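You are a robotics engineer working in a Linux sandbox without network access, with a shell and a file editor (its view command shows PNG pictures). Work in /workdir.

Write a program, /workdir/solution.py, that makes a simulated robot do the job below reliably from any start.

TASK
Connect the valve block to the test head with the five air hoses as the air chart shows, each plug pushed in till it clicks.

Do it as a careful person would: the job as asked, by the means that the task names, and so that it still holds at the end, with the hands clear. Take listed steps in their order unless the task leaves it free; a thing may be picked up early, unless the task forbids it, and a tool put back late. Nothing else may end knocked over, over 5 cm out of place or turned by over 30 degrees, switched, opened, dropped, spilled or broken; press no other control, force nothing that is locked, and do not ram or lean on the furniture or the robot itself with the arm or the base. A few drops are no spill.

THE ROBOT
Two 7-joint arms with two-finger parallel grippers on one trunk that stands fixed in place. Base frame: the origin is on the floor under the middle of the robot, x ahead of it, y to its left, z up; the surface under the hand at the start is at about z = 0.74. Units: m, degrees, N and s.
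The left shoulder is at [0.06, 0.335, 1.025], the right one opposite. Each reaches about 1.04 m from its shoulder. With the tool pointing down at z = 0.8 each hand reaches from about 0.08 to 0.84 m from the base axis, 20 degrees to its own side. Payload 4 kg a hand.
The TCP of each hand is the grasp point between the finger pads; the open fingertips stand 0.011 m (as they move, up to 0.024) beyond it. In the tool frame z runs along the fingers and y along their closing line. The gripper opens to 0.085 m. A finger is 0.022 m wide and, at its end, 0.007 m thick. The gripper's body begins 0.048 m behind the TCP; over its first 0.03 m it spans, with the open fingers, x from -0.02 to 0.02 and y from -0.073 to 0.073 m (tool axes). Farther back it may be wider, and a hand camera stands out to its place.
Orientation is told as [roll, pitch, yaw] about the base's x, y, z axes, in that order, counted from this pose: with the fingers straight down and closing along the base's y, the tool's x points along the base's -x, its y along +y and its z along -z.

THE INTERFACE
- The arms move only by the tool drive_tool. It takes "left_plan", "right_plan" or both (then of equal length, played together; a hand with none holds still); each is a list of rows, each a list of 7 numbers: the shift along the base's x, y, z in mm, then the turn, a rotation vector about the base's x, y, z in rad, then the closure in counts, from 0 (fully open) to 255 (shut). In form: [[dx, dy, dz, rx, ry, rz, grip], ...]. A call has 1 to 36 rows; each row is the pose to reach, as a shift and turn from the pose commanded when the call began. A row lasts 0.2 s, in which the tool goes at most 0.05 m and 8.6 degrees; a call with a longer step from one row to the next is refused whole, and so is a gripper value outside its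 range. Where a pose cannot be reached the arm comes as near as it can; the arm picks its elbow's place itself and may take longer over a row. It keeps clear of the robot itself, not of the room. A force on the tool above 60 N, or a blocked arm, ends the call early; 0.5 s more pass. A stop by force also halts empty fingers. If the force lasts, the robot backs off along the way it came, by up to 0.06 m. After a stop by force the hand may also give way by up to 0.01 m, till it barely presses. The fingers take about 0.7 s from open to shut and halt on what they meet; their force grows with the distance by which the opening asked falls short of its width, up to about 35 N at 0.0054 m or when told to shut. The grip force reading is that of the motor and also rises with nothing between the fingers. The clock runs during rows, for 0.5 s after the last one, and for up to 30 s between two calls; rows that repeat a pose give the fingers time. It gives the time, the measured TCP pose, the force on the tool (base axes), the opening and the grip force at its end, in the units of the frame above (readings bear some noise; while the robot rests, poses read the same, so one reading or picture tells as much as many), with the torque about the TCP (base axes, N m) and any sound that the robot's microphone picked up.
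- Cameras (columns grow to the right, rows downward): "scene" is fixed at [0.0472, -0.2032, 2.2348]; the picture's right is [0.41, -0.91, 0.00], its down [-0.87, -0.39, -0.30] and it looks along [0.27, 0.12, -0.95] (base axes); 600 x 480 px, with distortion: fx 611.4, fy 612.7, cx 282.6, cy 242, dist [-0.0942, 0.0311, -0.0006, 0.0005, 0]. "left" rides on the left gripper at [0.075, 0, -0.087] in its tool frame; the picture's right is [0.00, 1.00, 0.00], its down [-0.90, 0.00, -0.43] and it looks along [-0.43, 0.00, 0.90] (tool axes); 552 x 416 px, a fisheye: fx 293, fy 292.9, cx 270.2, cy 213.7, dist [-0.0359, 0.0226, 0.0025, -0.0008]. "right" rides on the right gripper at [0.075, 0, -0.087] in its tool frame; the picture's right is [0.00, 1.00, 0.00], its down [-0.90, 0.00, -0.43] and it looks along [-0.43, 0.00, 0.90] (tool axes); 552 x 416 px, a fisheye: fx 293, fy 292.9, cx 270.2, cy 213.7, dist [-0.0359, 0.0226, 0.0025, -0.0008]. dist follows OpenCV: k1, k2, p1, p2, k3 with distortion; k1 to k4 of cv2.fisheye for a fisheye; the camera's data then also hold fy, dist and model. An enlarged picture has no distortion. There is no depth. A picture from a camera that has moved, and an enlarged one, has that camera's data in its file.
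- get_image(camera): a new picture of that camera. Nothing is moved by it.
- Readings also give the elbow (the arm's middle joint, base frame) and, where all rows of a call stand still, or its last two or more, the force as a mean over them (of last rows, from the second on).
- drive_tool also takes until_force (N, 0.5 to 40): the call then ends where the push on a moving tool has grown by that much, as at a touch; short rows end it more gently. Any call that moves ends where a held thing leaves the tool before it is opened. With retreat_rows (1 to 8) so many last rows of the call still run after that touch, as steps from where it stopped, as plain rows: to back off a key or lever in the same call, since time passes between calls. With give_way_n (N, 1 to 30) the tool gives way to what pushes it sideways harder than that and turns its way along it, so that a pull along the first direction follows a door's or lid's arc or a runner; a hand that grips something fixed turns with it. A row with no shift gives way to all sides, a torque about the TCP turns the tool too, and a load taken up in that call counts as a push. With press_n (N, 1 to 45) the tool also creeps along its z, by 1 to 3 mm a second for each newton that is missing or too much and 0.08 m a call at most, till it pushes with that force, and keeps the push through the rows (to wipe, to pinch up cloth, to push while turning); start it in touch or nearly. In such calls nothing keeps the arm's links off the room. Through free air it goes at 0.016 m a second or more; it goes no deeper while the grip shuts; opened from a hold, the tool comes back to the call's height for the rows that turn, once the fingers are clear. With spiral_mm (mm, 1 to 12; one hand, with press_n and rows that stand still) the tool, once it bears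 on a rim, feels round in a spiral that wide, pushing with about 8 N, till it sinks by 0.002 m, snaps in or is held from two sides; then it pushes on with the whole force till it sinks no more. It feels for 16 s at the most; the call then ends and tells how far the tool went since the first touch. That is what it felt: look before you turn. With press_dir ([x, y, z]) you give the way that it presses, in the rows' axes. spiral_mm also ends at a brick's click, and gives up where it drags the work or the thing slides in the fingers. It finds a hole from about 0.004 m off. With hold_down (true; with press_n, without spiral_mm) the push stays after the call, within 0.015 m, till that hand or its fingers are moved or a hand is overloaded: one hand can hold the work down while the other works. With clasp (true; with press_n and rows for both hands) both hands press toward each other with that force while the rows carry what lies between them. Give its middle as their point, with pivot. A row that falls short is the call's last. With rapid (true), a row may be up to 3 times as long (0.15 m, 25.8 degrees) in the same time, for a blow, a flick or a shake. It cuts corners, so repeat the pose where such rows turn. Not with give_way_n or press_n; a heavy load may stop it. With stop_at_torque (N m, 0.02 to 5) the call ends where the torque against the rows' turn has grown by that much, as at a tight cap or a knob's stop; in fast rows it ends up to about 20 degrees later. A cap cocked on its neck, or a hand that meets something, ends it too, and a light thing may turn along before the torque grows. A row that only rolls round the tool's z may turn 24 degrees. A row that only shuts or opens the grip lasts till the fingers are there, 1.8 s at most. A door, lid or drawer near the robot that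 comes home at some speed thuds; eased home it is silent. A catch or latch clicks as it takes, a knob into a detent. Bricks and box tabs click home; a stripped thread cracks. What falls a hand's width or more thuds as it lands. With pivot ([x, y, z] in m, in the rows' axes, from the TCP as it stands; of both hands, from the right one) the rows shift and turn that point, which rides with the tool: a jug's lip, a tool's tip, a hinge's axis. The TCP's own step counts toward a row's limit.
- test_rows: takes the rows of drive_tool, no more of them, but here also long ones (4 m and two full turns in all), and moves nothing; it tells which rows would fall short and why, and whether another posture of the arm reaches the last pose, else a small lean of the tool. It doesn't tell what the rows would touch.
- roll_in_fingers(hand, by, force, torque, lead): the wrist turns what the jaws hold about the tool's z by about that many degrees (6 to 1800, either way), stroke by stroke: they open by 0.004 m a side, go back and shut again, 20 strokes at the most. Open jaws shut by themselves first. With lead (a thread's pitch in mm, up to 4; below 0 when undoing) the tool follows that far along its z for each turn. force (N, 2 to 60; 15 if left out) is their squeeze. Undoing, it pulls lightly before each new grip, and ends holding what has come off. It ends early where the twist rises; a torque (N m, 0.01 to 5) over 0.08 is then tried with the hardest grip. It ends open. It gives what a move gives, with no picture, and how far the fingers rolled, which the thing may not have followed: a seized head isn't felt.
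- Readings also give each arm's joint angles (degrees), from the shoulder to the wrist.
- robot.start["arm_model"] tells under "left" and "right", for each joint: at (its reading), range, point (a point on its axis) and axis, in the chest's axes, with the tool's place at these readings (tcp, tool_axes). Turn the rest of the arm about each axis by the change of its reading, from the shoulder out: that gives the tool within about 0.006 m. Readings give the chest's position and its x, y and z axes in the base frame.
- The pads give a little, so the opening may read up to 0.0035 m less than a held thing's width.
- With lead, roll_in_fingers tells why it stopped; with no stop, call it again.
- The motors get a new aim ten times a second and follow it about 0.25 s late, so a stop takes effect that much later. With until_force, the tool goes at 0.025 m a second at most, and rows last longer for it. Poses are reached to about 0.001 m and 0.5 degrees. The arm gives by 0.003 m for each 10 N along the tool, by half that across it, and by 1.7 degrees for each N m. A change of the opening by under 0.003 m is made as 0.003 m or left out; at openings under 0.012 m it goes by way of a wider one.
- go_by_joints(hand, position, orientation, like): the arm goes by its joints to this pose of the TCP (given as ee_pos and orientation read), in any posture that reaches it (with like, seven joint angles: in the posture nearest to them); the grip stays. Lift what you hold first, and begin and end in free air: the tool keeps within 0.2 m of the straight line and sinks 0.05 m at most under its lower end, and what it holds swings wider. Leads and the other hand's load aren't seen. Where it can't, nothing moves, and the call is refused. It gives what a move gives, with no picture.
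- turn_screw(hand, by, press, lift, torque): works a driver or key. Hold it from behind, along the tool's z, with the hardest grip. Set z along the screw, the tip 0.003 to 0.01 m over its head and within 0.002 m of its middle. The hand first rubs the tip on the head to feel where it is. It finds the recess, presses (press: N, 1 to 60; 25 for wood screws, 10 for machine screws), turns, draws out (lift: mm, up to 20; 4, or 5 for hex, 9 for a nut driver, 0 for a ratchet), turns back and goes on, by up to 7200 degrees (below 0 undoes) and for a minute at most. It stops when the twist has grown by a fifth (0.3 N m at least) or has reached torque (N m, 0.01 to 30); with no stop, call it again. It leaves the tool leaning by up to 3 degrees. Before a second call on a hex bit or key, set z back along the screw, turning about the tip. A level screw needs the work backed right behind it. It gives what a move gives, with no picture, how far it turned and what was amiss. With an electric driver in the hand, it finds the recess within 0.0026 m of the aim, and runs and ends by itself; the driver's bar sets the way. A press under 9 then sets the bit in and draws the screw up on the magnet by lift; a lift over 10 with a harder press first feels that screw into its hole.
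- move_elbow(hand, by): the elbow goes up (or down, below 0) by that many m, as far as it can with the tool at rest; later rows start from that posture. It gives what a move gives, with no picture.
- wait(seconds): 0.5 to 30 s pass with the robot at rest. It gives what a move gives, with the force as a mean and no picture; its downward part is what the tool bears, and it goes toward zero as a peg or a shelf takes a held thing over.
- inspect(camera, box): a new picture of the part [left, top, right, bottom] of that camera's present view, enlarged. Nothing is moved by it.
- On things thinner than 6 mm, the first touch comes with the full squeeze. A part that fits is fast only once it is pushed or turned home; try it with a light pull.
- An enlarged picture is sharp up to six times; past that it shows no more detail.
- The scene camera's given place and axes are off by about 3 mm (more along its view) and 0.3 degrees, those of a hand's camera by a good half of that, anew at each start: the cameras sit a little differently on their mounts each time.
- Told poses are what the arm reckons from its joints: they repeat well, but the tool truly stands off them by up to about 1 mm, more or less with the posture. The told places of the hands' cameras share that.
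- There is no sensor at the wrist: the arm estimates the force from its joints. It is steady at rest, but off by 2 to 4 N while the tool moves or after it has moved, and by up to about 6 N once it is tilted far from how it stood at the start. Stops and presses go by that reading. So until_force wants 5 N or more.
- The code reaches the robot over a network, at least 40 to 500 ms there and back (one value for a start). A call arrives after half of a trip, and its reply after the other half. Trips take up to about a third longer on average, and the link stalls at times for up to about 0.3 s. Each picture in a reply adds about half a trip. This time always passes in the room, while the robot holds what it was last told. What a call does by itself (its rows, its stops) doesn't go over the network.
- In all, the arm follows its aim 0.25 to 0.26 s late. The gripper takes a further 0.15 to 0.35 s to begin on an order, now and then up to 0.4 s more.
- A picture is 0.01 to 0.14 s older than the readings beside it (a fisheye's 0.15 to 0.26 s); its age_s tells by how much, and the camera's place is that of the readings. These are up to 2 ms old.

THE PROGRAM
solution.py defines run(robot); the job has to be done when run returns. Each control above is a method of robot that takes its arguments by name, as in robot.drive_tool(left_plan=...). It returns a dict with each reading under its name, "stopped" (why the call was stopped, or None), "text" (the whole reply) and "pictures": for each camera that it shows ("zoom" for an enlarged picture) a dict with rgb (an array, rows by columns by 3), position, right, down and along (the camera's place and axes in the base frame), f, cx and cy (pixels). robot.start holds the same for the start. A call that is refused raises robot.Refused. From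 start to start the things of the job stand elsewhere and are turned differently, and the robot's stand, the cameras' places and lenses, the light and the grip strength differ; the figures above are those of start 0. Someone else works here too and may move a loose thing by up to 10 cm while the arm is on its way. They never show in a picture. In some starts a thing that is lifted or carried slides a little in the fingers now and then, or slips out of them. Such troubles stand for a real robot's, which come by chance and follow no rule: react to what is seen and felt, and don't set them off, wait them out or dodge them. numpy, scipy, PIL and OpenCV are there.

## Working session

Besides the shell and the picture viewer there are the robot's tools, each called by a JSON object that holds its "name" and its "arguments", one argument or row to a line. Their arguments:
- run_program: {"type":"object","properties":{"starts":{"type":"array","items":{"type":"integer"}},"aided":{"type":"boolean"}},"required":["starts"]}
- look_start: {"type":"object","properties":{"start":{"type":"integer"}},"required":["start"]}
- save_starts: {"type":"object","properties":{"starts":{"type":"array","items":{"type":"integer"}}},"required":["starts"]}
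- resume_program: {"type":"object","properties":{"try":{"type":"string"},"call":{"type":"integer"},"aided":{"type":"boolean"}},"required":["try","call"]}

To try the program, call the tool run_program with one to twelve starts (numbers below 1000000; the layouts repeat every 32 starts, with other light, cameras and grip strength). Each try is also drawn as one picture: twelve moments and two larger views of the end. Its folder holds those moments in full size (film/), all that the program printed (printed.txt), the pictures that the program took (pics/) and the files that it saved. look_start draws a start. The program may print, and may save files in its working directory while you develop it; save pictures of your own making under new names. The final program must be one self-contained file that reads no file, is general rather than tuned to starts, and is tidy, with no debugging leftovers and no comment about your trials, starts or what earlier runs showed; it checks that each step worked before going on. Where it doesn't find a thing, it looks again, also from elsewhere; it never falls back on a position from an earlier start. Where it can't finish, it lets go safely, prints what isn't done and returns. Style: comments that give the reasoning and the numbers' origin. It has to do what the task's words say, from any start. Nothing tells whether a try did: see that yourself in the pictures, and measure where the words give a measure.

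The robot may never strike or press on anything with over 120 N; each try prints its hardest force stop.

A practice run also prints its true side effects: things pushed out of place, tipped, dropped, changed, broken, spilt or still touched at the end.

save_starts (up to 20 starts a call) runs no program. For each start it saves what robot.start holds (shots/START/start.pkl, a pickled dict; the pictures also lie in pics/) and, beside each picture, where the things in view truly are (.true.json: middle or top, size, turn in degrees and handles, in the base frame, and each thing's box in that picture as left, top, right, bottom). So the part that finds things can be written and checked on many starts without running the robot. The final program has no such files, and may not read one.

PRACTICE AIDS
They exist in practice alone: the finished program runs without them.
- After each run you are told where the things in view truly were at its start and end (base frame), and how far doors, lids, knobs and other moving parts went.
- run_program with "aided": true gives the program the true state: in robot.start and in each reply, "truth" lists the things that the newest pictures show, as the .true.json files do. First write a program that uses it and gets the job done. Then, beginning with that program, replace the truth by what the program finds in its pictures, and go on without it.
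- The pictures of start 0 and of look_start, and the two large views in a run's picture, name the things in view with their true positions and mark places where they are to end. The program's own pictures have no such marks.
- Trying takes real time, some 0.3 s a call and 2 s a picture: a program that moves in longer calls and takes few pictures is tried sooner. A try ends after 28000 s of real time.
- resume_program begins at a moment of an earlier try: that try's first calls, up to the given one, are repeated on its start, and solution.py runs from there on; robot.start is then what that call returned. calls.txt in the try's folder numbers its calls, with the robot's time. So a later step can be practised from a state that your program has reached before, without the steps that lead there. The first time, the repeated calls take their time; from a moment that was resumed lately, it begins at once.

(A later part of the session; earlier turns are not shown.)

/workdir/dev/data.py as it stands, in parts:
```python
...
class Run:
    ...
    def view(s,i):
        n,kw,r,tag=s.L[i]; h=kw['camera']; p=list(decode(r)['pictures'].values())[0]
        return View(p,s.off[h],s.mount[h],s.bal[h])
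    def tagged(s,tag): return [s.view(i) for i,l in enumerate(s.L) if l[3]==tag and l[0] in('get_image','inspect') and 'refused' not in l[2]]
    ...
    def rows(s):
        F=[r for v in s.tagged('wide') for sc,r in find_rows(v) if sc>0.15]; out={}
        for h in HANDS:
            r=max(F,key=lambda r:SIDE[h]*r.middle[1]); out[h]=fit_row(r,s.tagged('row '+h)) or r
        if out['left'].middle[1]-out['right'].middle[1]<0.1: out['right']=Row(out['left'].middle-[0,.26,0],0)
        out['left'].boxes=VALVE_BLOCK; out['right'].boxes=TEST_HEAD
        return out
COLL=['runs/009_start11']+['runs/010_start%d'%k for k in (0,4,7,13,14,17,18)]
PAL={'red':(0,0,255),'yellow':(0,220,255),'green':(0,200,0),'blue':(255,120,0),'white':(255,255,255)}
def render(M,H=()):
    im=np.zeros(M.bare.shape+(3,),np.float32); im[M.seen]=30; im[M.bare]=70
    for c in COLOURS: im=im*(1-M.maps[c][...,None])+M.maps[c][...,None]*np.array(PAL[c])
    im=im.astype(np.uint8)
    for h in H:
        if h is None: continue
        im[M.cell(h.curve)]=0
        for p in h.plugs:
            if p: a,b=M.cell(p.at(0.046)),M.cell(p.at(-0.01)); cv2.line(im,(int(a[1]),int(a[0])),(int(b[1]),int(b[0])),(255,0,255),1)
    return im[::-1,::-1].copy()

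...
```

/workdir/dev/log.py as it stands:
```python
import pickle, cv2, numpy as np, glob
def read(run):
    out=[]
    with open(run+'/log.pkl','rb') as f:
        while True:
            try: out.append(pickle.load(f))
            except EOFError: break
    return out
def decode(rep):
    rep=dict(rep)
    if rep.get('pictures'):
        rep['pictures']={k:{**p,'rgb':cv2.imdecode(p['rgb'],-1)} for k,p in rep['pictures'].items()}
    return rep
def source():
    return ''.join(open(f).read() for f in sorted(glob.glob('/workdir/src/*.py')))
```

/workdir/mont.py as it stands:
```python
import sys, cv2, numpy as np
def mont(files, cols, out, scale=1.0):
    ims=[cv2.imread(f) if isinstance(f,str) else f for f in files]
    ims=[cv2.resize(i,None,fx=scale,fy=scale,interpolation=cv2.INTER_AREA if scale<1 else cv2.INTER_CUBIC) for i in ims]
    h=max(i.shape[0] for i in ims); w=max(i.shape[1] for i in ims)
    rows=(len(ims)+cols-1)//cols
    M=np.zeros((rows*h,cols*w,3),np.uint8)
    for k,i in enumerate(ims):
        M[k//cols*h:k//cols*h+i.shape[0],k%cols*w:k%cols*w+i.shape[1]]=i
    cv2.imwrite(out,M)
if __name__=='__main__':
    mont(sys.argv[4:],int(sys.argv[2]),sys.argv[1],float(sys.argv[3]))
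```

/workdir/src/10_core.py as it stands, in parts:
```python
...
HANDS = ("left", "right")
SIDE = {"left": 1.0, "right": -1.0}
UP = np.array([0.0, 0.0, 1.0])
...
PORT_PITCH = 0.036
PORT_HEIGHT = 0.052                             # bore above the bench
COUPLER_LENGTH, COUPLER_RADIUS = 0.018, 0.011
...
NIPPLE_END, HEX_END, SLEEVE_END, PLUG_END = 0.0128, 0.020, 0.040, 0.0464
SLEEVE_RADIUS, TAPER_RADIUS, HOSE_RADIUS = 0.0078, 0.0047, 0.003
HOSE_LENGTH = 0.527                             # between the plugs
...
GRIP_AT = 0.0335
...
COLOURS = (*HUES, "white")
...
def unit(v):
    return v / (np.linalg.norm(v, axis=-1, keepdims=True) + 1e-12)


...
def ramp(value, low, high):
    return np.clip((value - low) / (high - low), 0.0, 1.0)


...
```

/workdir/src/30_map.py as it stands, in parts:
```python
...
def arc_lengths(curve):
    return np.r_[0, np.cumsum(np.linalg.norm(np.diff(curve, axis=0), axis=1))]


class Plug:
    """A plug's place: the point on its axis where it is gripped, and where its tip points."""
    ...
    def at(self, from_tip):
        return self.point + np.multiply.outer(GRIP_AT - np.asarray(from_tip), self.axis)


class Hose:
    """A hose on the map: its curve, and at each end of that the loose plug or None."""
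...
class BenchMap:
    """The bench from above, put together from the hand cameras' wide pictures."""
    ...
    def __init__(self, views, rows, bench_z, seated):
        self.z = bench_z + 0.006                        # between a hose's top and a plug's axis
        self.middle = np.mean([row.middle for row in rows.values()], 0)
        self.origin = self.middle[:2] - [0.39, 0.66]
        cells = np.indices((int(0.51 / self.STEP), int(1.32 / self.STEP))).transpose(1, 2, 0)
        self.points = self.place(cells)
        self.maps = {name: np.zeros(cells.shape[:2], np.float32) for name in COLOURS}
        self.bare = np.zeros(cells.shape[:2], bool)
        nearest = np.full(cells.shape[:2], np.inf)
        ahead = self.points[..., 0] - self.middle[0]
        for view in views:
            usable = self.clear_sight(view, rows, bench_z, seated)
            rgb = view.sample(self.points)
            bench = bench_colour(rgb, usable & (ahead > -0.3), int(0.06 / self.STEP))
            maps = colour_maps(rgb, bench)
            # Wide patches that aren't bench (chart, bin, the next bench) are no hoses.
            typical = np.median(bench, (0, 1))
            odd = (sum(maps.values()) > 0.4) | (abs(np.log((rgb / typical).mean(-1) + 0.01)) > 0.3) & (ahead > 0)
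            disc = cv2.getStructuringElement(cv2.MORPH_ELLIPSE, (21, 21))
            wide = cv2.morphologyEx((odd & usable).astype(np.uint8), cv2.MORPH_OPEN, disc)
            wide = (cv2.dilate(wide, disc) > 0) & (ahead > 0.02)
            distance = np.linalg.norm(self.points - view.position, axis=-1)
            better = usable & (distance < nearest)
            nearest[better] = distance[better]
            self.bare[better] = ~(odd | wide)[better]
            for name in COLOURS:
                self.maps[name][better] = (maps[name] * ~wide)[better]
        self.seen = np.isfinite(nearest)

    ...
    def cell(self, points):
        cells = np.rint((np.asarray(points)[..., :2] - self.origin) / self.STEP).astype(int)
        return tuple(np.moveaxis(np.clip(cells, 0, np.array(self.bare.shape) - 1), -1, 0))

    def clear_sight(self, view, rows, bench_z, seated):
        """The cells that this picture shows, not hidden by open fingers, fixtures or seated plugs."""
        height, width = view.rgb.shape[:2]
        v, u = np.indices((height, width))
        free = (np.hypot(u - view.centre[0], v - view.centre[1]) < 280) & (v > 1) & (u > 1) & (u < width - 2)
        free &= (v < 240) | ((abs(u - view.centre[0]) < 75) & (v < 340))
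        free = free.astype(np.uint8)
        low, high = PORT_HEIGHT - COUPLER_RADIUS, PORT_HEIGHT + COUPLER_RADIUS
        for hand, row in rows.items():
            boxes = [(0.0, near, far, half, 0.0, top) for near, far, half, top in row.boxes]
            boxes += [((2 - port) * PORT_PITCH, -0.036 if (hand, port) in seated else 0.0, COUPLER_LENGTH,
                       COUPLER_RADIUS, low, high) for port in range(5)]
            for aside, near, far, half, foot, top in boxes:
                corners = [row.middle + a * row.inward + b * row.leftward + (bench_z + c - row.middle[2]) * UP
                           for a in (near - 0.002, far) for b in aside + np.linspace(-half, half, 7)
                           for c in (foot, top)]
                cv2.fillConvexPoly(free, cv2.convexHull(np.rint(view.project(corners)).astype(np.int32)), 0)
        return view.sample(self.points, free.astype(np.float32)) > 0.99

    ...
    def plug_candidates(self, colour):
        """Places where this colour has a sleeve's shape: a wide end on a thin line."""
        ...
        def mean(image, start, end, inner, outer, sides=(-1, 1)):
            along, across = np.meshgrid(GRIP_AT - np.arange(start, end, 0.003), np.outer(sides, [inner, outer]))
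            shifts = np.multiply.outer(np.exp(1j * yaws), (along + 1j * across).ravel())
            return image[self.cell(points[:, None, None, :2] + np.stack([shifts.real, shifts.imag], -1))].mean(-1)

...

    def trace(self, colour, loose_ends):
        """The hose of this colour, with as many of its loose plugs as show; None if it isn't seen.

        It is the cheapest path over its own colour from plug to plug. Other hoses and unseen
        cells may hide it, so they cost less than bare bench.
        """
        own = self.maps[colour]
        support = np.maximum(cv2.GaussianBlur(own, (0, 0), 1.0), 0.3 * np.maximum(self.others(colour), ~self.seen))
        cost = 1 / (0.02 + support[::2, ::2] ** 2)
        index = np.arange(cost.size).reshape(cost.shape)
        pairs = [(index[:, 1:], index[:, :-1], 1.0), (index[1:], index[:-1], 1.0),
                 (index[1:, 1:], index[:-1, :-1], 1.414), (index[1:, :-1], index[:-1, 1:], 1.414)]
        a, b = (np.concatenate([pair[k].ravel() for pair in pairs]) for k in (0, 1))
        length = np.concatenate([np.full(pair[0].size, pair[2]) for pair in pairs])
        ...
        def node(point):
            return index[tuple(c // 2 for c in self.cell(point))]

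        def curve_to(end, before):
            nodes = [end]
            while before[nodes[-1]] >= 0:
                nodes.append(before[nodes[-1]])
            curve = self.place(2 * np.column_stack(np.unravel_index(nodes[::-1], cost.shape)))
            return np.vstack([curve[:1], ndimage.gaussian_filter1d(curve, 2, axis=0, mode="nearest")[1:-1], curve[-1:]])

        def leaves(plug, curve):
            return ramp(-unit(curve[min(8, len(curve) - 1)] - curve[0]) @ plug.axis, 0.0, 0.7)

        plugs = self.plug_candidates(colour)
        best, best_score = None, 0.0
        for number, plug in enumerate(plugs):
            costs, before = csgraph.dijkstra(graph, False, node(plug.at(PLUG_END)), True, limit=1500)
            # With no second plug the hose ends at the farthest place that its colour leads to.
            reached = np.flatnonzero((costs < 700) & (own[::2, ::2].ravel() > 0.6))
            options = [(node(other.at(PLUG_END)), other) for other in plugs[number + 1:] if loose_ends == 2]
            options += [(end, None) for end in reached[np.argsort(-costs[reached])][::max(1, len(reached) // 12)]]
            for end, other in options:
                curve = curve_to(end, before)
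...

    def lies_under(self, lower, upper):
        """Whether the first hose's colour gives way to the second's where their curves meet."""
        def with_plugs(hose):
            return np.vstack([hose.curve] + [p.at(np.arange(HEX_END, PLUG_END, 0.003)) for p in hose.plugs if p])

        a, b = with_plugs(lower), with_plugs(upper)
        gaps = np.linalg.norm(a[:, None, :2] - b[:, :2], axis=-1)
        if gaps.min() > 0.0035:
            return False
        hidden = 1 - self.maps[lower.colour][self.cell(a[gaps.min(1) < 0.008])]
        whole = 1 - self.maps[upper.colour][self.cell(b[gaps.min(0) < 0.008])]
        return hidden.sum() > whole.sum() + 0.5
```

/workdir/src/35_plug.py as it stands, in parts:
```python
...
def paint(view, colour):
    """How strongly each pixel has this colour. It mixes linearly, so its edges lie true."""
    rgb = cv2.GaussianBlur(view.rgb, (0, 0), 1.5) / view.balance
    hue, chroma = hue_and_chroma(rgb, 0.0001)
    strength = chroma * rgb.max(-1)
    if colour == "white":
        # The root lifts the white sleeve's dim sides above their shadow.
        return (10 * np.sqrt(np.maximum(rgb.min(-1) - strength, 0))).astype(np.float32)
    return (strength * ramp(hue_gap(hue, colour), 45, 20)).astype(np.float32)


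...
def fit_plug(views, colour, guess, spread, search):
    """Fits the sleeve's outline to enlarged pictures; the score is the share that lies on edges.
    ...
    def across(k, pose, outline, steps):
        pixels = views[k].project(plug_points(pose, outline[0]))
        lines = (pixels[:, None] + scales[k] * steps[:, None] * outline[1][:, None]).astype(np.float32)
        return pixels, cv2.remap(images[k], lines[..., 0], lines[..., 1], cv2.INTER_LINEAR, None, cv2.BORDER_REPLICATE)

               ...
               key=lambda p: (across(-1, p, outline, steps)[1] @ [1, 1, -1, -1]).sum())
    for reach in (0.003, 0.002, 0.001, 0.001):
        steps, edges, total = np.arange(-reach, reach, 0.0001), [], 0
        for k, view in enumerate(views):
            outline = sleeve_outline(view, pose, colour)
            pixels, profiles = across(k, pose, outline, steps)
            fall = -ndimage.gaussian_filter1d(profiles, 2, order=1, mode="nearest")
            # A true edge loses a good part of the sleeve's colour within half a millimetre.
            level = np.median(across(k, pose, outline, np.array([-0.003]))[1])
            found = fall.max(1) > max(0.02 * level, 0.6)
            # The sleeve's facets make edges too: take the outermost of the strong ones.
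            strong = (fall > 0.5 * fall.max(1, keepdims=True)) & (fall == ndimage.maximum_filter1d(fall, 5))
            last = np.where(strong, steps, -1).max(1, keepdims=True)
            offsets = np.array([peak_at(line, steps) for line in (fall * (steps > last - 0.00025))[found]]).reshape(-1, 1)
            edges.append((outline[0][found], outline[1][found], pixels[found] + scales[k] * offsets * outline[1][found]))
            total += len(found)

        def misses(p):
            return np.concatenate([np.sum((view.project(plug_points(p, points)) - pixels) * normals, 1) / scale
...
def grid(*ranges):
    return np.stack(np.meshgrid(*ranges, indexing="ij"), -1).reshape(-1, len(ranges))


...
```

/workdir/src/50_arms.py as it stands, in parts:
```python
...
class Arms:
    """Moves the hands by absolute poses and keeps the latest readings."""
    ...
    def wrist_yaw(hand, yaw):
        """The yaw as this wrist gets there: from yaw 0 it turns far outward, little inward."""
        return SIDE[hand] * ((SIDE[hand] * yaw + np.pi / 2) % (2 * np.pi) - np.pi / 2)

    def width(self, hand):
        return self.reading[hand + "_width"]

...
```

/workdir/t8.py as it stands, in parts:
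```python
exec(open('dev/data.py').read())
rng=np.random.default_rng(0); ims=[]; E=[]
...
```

View /workdir/view/a.png

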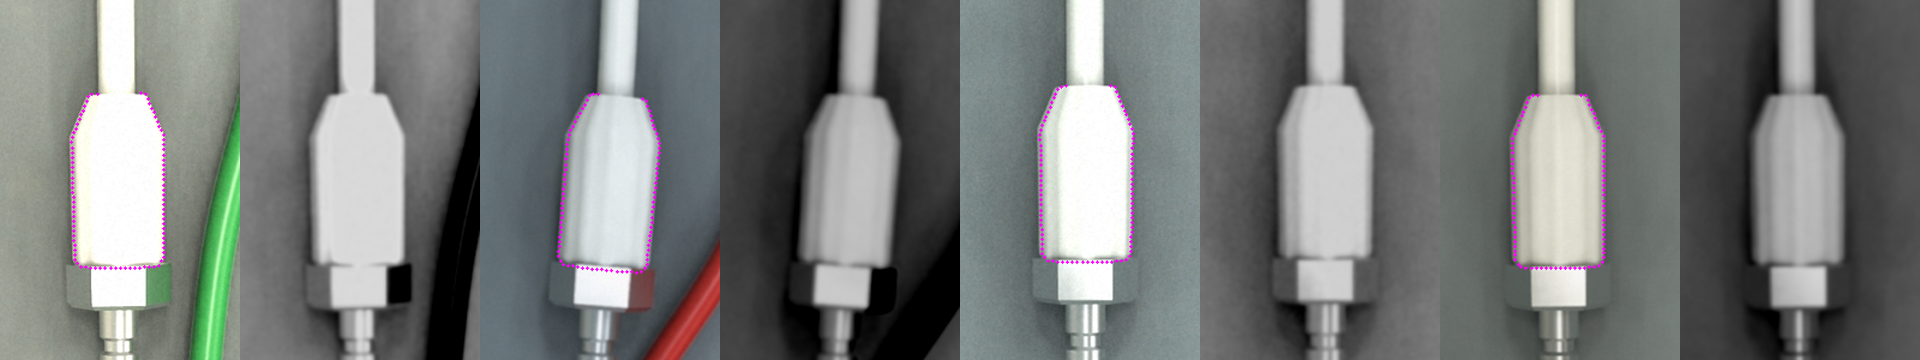

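```bash
cd /workdir; python3 - <<'EOF'
s=open('src/35_plug.py').read()
s=s.replace("""        return (10 * np.sqrt(np.maximum(rgb.min(-1) - strength, 0))).astype(np.float32)
""","""        return (10 * np.sqrt(np.maximum(rgb.min(-1) - strength, 0.75 * np.median(rgb)))).astype(np.float32)
""")
s=s.replace("""            level = np.median(across(k, pose, outline, np.array([-0.003]))[1])
            found = fall.max(1) > max(0.02 * level, 0.6)
""","""            contrast = np.median(across(k, pose, outline, np.array([-0.003, 0.003]))[1] @ [1, -1])
            found = fall.max(1) > max(0.02 * contrast, 0.4)
""")
open('src/35_plug.py','w').write(s)
EOF
python3 t8.py
```

```text
_start0 white left [ 0.49  1.24 -0.53 -3.94 -0.08  0.97] 92
_start0 white right [ 0.88 -1.08 -0.84  3.78 -0.08  1.  ] 92
start17 green left [-0.82  1.81 -0.98 -0.09  0.44  0.99] 90
start18 yellow left [-0.53  1.19  1.19 -4.27 -0.6   0.99] 86
red [-0.27  0.21 -0.91 -0.09  0.89  0.96] [0.59 0.78 1.29 0.36 0.51 0.02]
yellow [-0.26  0.24 -0.79 -0.46  0.72  0.95] [0.61 0.73 1.59 1.23 0.77 0.03]
green [-0.25  0.16 -1.66 -0.5   0.45  0.98] [0.57 0.9  1.23 0.57 0.36 0.02]
blue [-0.03  0.18 -0.79 -0.05  0.38  0.96] [0.54 0.67 0.85 0.49 0.29 0.02]
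white [-0.06  0.2  -0.26 -0.1  -0.09  0.95] [0.62 0.78 0.93 1.44 0.04 0.06]
```

```bash
cd /workdir; cat >> src/35_plug.py <<'EOF'


def fit_held_plug(view, colour, guess):
    """A plug between the fingers: it can only slide and tip in the plane of their pads."""
    shifts = np.arange(-0.012, 0.0121, 0.002)
    search = grid(shifts, [0.0], [-0.004, 0.0, 0.004], [0.0], np.radians([-20, -10, 0, 10, 20]))
    return fit_plug([view], colour, guess, np.array([0.005, 0.0007, 0.002, 0.015, 0.1]), search)
EOF
cat > src/40_plan.py <<'EOF'


# ======================================================================== where the hands may grip

GRIP_OPENING = 0.024                            # 4 mm to spare on each side of a sleeve
HOSE_OPENING = 0.017
PAD_HALF, FINGER_THICKNESS = 0.011, 0.007
# The nearly shut gripper in slices: height above the fingertips, reach toward the plug's tip,
# reach toward the hose (where the camera stands out), half width.
SLICES = [(0.0, 0.011, 0.011, 0.019), (0.03, 0.011, 0.011, 0.021), (0.041, 0.02, 0.02, 0.033),
          (0.051, 0.02, 0.02, 0.043), (0.072, 0.02, 0.02, 0.06), (0.093, 0.025, 0.025, 0.066),
          (0.09, -0.05, 0.1, 0.025), (0.11, 0.047, 0.047, 0.047), (0.16, 0.047, 0.1, 0.05), (0.22, 0.06, 0.06, 0.06)]
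GRIPPER = np.array([[a, b, height] for height, ahead, behind, half in SLICES
                    for a in (ahead, -behind) for b in (-half, 0.0, half)])
# The bench that is free for laying plugs down, from the middle between the two rows of ports.
FRONT_LIMIT, SIDE_LIMIT = -0.285, 0.56


def placed(shape, points, yaws):
    """A shape given as (ahead, leftward[, up]), set at each of the points with each one's yaw."""
    flat = np.multiply.outer(np.exp(1j * np.asarray(yaws)), shape[:, 0] + 1j * shape[:, 1])
    up = shape[:, 2] if shape.shape[1] > 2 else 0.0
    return np.asarray(points)[..., None, :] + np.stack([flat.real, flat.imag, 0 * flat.real + up], -1)


def fixture_gap(rows, seated, points):
    """Distance of points from the fixtures, their couplers and the seated plugs."""
    gap = np.inf
    for hand, row in rows.items():
        local = row.local(points)
        boxes = [(near, far, 0.0, half, -PORT_HEIGHT, top - PORT_HEIGHT) for near, far, half, top in row.boxes]
        boxes += [(0.0, COUPLER_LENGTH, 0.0, 2 * PORT_PITCH + COUPLER_RADIUS, -COUPLER_RADIUS, COUPLER_RADIUS)]
        boxes += [(-0.045, 0.0, (2 - port) * PORT_PITCH, SLEEVE_RADIUS, -SLEEVE_RADIUS, SLEEVE_RADIUS)
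                  for side, port in seated if side == hand]
        for near, far, aside, half, low, high in boxes:
            outside = np.maximum([near, aside - half, low] - local, local - [far, aside + half, high])
            gap = np.minimum(gap, np.linalg.norm(np.maximum(outside, 0), axis=-1))
    return gap


def hanging_curve(first, second):
    """About where a hose lies once it joins these two ports: a Bezier loop of its length."""
    t = np.linspace(0, 1, 150)[:, None]
    a, b = (port - [PLUG_END - NIPPLE_END, 0, 0] for port in (first, second))

    def loop(depth):
        return a + (b - a) * t * t * (3 - 2 * t) - 3 * t * (1 - t) * [depth, 0, 0]

    return loop(min(np.arange(0.05, 0.35, 0.005), key=lambda d: abs(arc_lengths(loop(d))[-1] - HOSE_LENGTH)))


class Layout:
    """One survey of the bench, and what the hands can do there."""

    def __init__(self, bench, rows, chart, seated):
        self.bench, self.rows, self.seated = bench, rows, seated
        self.floor = bench.z - 0.006
        self.loops = {colour: hanging_curve(*(rows[hand].ports[ports[hand]] for hand in HANDS))
                      for colour, ports in chart.items()}
        self.hoses, self.ends, self.unseen = {}, {}, []
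        for colour, ports in chart.items():
            free = [hand for hand in HANDS if (hand, ports[hand]) not in seated]
            fixed = [rows[hand].ports[ports[hand]] for hand in HANDS if hand not in free]
            hose = bench.trace(colour, fixed[0] if fixed else None) if free else None
            if hose is None:
                self.unseen += [colour] if free else []
                continue
            # Which end of the curve each hand has to plug in; a seated end is the curve's last.
            if fixed:
                self.ends[colour] = {free[0]: 0}
            else:
                left = int(hose.curve[-1, 1] > hose.curve[0, 1])
                self.ends[colour] = {"left": left, "right": 1 - left}
            self.hoses[colour] = hose
        self.room = {colour: ndimage.distance_transform_edt(bench.others(colour) < 0.5) * bench.STEP
                     for colour in self.hoses}
        self.clutter_room = ndimage.distance_transform_edt(~np.pad(bench.clutter[:-1], ((0, 1), (0, 0)),
                                                                   constant_values=True)) * bench.STEP

    def finger_room(self, colour, points, yaws, opening, own_radius):
        """Least distance of the other hoses from where the fingers come down and close."""
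        outer = opening / 2 + FINGER_THICKNESS
        across = np.linspace(own_radius + 0.002, outer, 4)
        shape = grid(np.linspace(-PAD_HALF, PAD_HALF, 5), np.r_[-across, across])
        distances = self.room[colour][self.bench.cell(placed(shape, points, yaws))]
        # Below zero it counts how much of the footprint is taken, to tell bad from worse.
        return distances.min(-1) - 0.01 * np.mean(distances == 0, -1)

    def body_room(self, points, yaws):
        """Least distance of the gripper from fixtures and other bulky things when it grips there."""
        points = np.asarray(points) * [1, 1, 0] + self.floor * UP
        gap = fixture_gap(self.rows, self.seated, placed(GRIPPER, points, yaws)).min(-1)
        behind = self.bench.middle[0] + 0.02 - points[..., 0]       # chart and bin stand behind the ports
        return np.minimum(np.minimum(gap, behind), self.clutter_room[self.bench.cell(points)] - 0.05)

    @staticmethod
    def wrist_reaches(hand, yaws):
        outward = np.degrees(SIDE[hand] * Arms.wrist_yaw(hand, yaws))
        return (outward > -22) & (outward < 215)

    def can_take(self, colour, hand):
        """Whether that hand can grip its plug of this hose cleanly as it lies."""
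        hose = self.hoses[colour]
        plug, other = (hose.plugs[k] for k in (self.ends[colour][hand], 1 - self.ends[colour][hand]))
        if plug is None or not self.wrist_reaches(hand, plug.yaw) or self.body_room(plug.point, plug.yaw) < 0.004:
            return False
        if other is not None and SIDE[hand] * (plug.point[1] - other.point[1]) < 0.27:     # room for both hands
            return False
        return self.finger_room(colour, plug.point, plug.yaw, GRIP_OPENING, SLEEVE_RADIUS) > 0.001

    def loop_gap(self, colours, points):
        """Distance (in plan) of points from the loops that these hoses will make."""
        loops = [self.loops[colour][::5, :2] for colour in colours] or [np.full((1, 2), 9.0)]
        return np.linalg.norm(np.asarray(points)[..., None, :2] - np.vstack(loops), axis=-1).min(-1)

    def next_hose(self, setbacks):
        """The hose to see to now: one on top and ready to take, whose loop will bury no loose plug."""
        def cost(colour):
            hose, others = self.hoses[colour], [h for h in self.hoses.values() if h.colour != colour]
            covered = sum(self.bench.lies_under(hose, other) for other in others)
            blocked = sum(not self.can_take(colour, hand) for hand in self.ends[colour])
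            buries = sum(self.loop_gap([colour], p.point) < 0.035 for other in others for p in other.plugs if p)
            exposed = sum(self.loop_gap([h.colour for h in others], p.point) < 0.035 for p in hose.plugs if p)
            distance = self.bench.middle[0] - hose.curve[:, 0].mean()
            half_done = len(self.ends[colour]) == 1
            return 6 * covered + 2 * blocked + 2 * buries - exposed + 8 * distance - 8 * half_done + setbacks[colour]

        return min(self.hoses, key=cost)

    def plan_shift(self, colour, hand, tried):
        """How to bring that hand's plug to a free place: (grip, target, opening) or None.

        The hand takes the plug or the hose near it. The hose is stiff enough for the piece from
        there to the plug to follow as one, the more truly the shorter it is. Grips listed in
        'tried' count as worse, so that a shift that didn't help isn't simply repeated.
        """
        hose, end = self.hoses[colour], self.ends[colour][hand]
        curve, plug = hose.curve[::1 - 2 * end], hose.plugs[end]
        run = arc_lengths(curve)
        is_seated = len(self.ends[colour]) == 1
        grips = [(plug.point, plug.yaw, 0.0)] if plug else []
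        if plug is None:
            # The hidden plug lies straight on from where the hose is last seen.
            way = unit(curve[0] - curve[min(10, len(curve) - 1)])
            missing = np.clip(HOSE_LENGTH - run[-1] - 0.05 * is_seated, 0.0, 0.2) + PLUG_END - GRIP_AT
            plug = Plug(curve[0] + missing * way, np.arctan2(way[1], way[0]))
        lead = np.linalg.norm((plug.point - curve[0])[:2])
        for i in np.searchsorted(run, np.arange(0.02, min(0.3, run[-1] - 0.03), 0.015)):
            way = curve[max(i - 4, 0)] - curve[min(i + 4, len(curve) - 1)]
            grips.append((curve[i], np.arctan2(way[1], way[0]), lead + run[i]))

        choices = []
        for point, yaw, distance in grips:
            opening, radius = (HOSE_OPENING, HOSE_RADIUS) if distance else (GRIP_OPENING, SLEEVE_RADIUS)
            for turned in (yaw, yaw + np.pi):
                if self.wrist_reaches(hand, turned) and self.body_room(point, turned) > 0.004:
                    room = self.finger_room(colour, point, turned, opening, radius)
                    hidden = distance and self.bench.maps[colour][self.bench.cell(point)] < 0.5
                    cost = (0.6 * distance + 0.3 * ramp(room, 0.003, 0.0) + 100 * max(-room, 0) + 0.5 * hidden
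                            + 0.15 * sum(np.linalg.norm((point - p)[:2]) < 0.02 for p in tried))
                    choices.append((cost, point, turned, distance, opening))
                    break

        moves = grid(np.arange(-0.15, 0.151, 0.015), np.arange(-0.18, 0.181, 0.02), [0.0], np.radians([-40, -20, 0, 20, 40]))
        later = [c for c in self.hoses if c != colour]
        best, best_cost = None, np.inf
        for cost, point, yaw, distance, opening in sorted(choices, key=lambda c: c[0])[:5]:
            arm = (plug.point - point)[None, :2]
            grips_at, turns = point + moves[:, :3], moves[:, 3]
            plugs_at, plug_yaws = placed(arm, grips_at, turns)[:, 0], plug.yaw + turns
            doubt = 0.004 + 0.08 * distance             # how far the plug may land off
            span, rest = np.linalg.norm((grips_at - curve[-1])[:, :2], axis=1), lead + run[-1] - distance
            offset = plugs_at - self.bench.middle
            outward = np.degrees(SIDE[hand] * Arms.wrist_yaw(hand, plug_yaws))
            costs = (cost + np.linalg.norm(moves[:, :2], axis=1) * 0.6 + 0.03 * abs(turns)
                     # Pulling drags the far plug along, pushing bows the hose out.
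                     + 1.5 * np.maximum(span - rest, 0) + 0.5 * np.maximum(np.linalg.norm((point - curve[-1])[:2]) - span, 0)
                     + 0.6 * ramp(self.finger_room(colour, plugs_at, plug_yaws, GRIP_OPENING, SLEEVE_RADIUS), 0.004 + doubt, -0.003)
                     + 0.2 * ramp(self.loop_gap(later, plugs_at), 0.05, 0.025)
                     + 0.01 * np.maximum(abs(outward - 90) - 60, 0)
                     + 4 * np.maximum(0.3 - SIDE[hand] * (plugs_at[:, 1] - curve[-1, 1]), 0) * (not is_seated)
                     + 10 * np.maximum(FRONT_LIMIT + doubt - offset[:, 0], 0) + 10 * np.maximum(abs(offset[:, 1]) - SIDE_LIMIT, 0))
            allowed = (self.wrist_reaches(hand, yaw + turns) & (grips_at[:, 0] - self.bench.middle[0] > FRONT_LIMIT)
                       & (span < rest - 0.02 if is_seated else True) & (np.linalg.norm(moves[:, :2], axis=1) > 0.01))
            order = np.flatnonzero(allowed)[np.argsort(costs[allowed])[:600]]
            costs = costs[order] + 0.8 * ramp(self.body_room(plugs_at[order], plug_yaws[order]), 0.01 + doubt, 0.0)
            for share in (0.2, 0.4, 0.6, 0.8, 1.0):
                on_way = point + share * moves[order, :3]
                costs[self.body_room(on_way, yaw + share * turns[order]) < 0.003] = np.inf
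                trailing = placed(arm * [[0.5], [1.0]], on_way, share * turns[order]) + 0.01 * UP
                costs += 0.1 * (fixture_gap(self.rows, self.seated, trailing).min(-1) < 0.008)
            if len(order) and costs.min() < best_cost:
                k, best_cost = order[costs.argmin()], costs.min()
                best = Plug(point, yaw), Plug(grips_at[k], yaw + turns[k]), opening
        return best
EOF
python3 - <<'EOF'
s=open('src/30_map.py').read()
s=s.replace("self.middle[:2] - [0.39, 0.66]","self.middle[:2] - [0.39, 0.63]").replace("int(1.32 / self.STEP)","int(1.26 / self.STEP)")
s=s.replace("self.bare = np.zeros(cells.shape[:2], bool)","self.clutter = np.zeros(cells.shape[:2], bool)")
s=s.replace("""            # Wide patches that aren't bench (chart, bin, the next bench) are no hoses.
            typical = np.median(bench, (0, 1))
            odd = (sum(maps.values()) > 0.4) | (abs(np.log((rgb / typical).mean(-1) + 0.01)) > 0.3) & (ahead > 0)
            disc = cv2.getStructuringElement(cv2.MORPH_ELLIPSE, (21, 21))
            wide = cv2.morphologyEx((odd & usable).astype(np.uint8), cv2.MORPH_OPEN, disc)
            wide = (cv2.dilate(wide, disc) > 0) & (ahead > 0.02)
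""","""            # Wide patches that aren't bench (the chart, the bin) are no hoses.
            odd = (sum(maps.values()) > 0.4) | ((rgb / np.median(bench, (0, 1))).mean(-1) > 1.35)
            disc = cv2.getStructuringElement(cv2.MORPH_ELLIPSE, (21, 21))
            wide = cv2.morphologyEx((odd & usable & (ahead > 0)).astype(np.uint8), cv2.MORPH_OPEN, disc)
            wide = cv2.dilate(wide, disc) > 0
""")
s=s.replace("self.bare[better] = ~(odd | wide)[better]","self.clutter[better] = wide[better]").replace("np.array(self.bare.shape)","np.array(self.clutter.shape)")
s=s.replace("""        free &= (v < 240) | ((abs(u - view.centre[0]) < 75) & (v < 340))
""","""        aside, below = abs(u - view.centre[0]), v - view.centre[1]
        free &= (below < 24) | ((aside < 72) & (below < 125)) | (aside > 145 + 1.3 * (below - 24))
""")
s=s.replace('''    def trace(self, colour, loose_ends):
        """The hose of this colour, with as many of its loose plugs as show; None if it isn't seen.
''','''    def trace(self, colour, port=None):
        """The hose of this colour with those of its loose plugs that show; None if it isn't seen.
''')
s=s.replace('''cells may hide it, so they cost less than bare bench.
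''','''cells may hide it, so they cost less than bare bench. If one end sits in a port, the curve
        ends there.
''')
old=s[s.index("        plugs = self.plug_candidates(colour)\n        best, best_score"):s.index("    def lies_under")]
new='''        def far_ends(costs):
            """Some places on the colour, the farthest that it leads to first."""
            reached = np.flatnonzero((costs < 700) & (own[::2, ::2].ravel() > 0.6))
            return reached[np.argsort(-costs[reached])][::max(1, len(reached) // 12)]

        def paths_from(start):
            return csgraph.dijkstra(graph, False, start, True, limit=1500)

        plugs = self.plug_candidates(colour)
        starts = [(node(plug.at(PLUG_END)), plug, plugs[k + 1:]) for k, plug in enumerate(plugs)]
        if port is not None:
            # Seen from the robot's side, the raised hose behind a seated plug lies over this cell.
            starts = [(node(port - [0.02, 0, 0]), None, plugs)]
        elif not plugs or plugs[0].score < 0.6:
            parts, _ = ndimage.label(own[::2, ::2] > 0.6, np.ones((3, 3)))
            if parts.any():
                inside = np.flatnonzero(parts == 1 + np.bincount(parts.ravel())[1:].argmax())[0]
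                starts.append((far_ends(paths_from(inside)[0])[0], None, []))
        best, best_score = None, 0.0
        for start, plug, partners in starts:
            costs, before = paths_from(start)
            for end, other in [(node(p.at(PLUG_END)), p) for p in partners] + [(e, None) for e in far_ends(costs)]:
                curve = curve_to(end, before)
                if len(curve) < 15:
                    continue
                excess = abs(arc_lengths(curve)[-1] - HOSE_LENGTH)
                gaps = np.mean(support[self.cell(curve)] < 0.2) * len(curve) * 2 * self.STEP
                score = 0.5 - (10 if port is None else 4) * gaps + (plug.score * leaves(plug, curve) if plug else 0)
                if other is None:
                    score -= excess
                else:
                    score += other.score * leaves(other, curve[::-1]) - 10 * max(excess - (0.025 if plug else 0.06), 0)
                if score > best_score:
                    best, best_score = Hose(colour, curve, [plug, other]), score
        return best if best is None or port is None else Hose(colour, best.curve[::-1], best.plugs[::-1])

'''
s=s.replace(old,new)
open('src/30_map.py','w').write(s)
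s=open('dev/data.py').read()
s=s.replace("im=np.zeros(M.bare.shape+(3,),np.float32); im[M.seen]=30; im[M.bare]=70","im=np.zeros(M.seen.shape+(3,),np.float32); im[M.seen]=70; im[M.clutter]=(90,0,90)")
s+="\nCHART={'red': {'left': 0, 'right': 1}, 'yellow': {'left': 1, 'right': 3}, 'blue': {'left': 2, 'right': 0}, 'white': {'left': 3, 'right': 4}, 'green': {'left': 4, 'right': 2}}\n"
open('dev/data.py','w').write(s)
EOF
cat > t7.py <<'EOF'
exec(open('dev/data.py').read())
import time,collections
ims=[]
for d in COLL:
    R=Run(d); rows=R.rows(); t=time.time(); M=BenchMap(R.tagged('survey'),rows,0.74,set()); Y=Layout(M,rows,CHART,set()); t1=time.time()-t
    im=render(M,Y.hoses.values())[::-1,::-1].copy(); line=''
    def P(p): c=M.cell(p); return (int(c[1]),int(c[0]))
    for c in COLOURS:
        for h in HANDS:
            if not Y.can_take(c,h):
                t=time.time(); s=Y.plan_shift(c,h,[]); line+=f' {c}-{h} %.1fs'%(time.time()-t)
                if s: cv2.arrowedLine(im,P(s[0].point),P(s[1].point),(255,255,0),1); cv2.line(im,P(s[1].point),P(s[1].at(0.01)),PAL[c],2)
    n=Y.next_hose(collections.Counter()); im[M.cell(Y.loops[n])]=PAL[n]
    print(d[-7:],'%.1fs'%t1,n,line)
    ims.append(im[::-1,::-1])
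mont(ims,2,'view/a.png',1.0)
EOF
python3 t7.py
```

```text
start11 2.4s blue  red-right 0.4s yellow-right 0.1s blue-left 0.4s white-left 0.4s
_start0 1.8s blue  red-right 0.4s yellow-right 0.4s green-right 0.4s
_start4 1.7s green  yellow-left 0.0s yellow-right 0.0s
_start7 2.0s white  yellow-left 0.4s green-right 0.2s white-right 0.4s
start13 1.9s yellow  yellow-right 0.4s green-left 0.4s
start14 1.3s green  yellow-left 0.0s white-left 0.3s
start17 2.0s blue  yellow-right 0.4s green-right 0.4s blue-left 0.4s
start18 1.7s yellow  red-left 0.4s yellow-left 0.4s blue-right 0.4s
```

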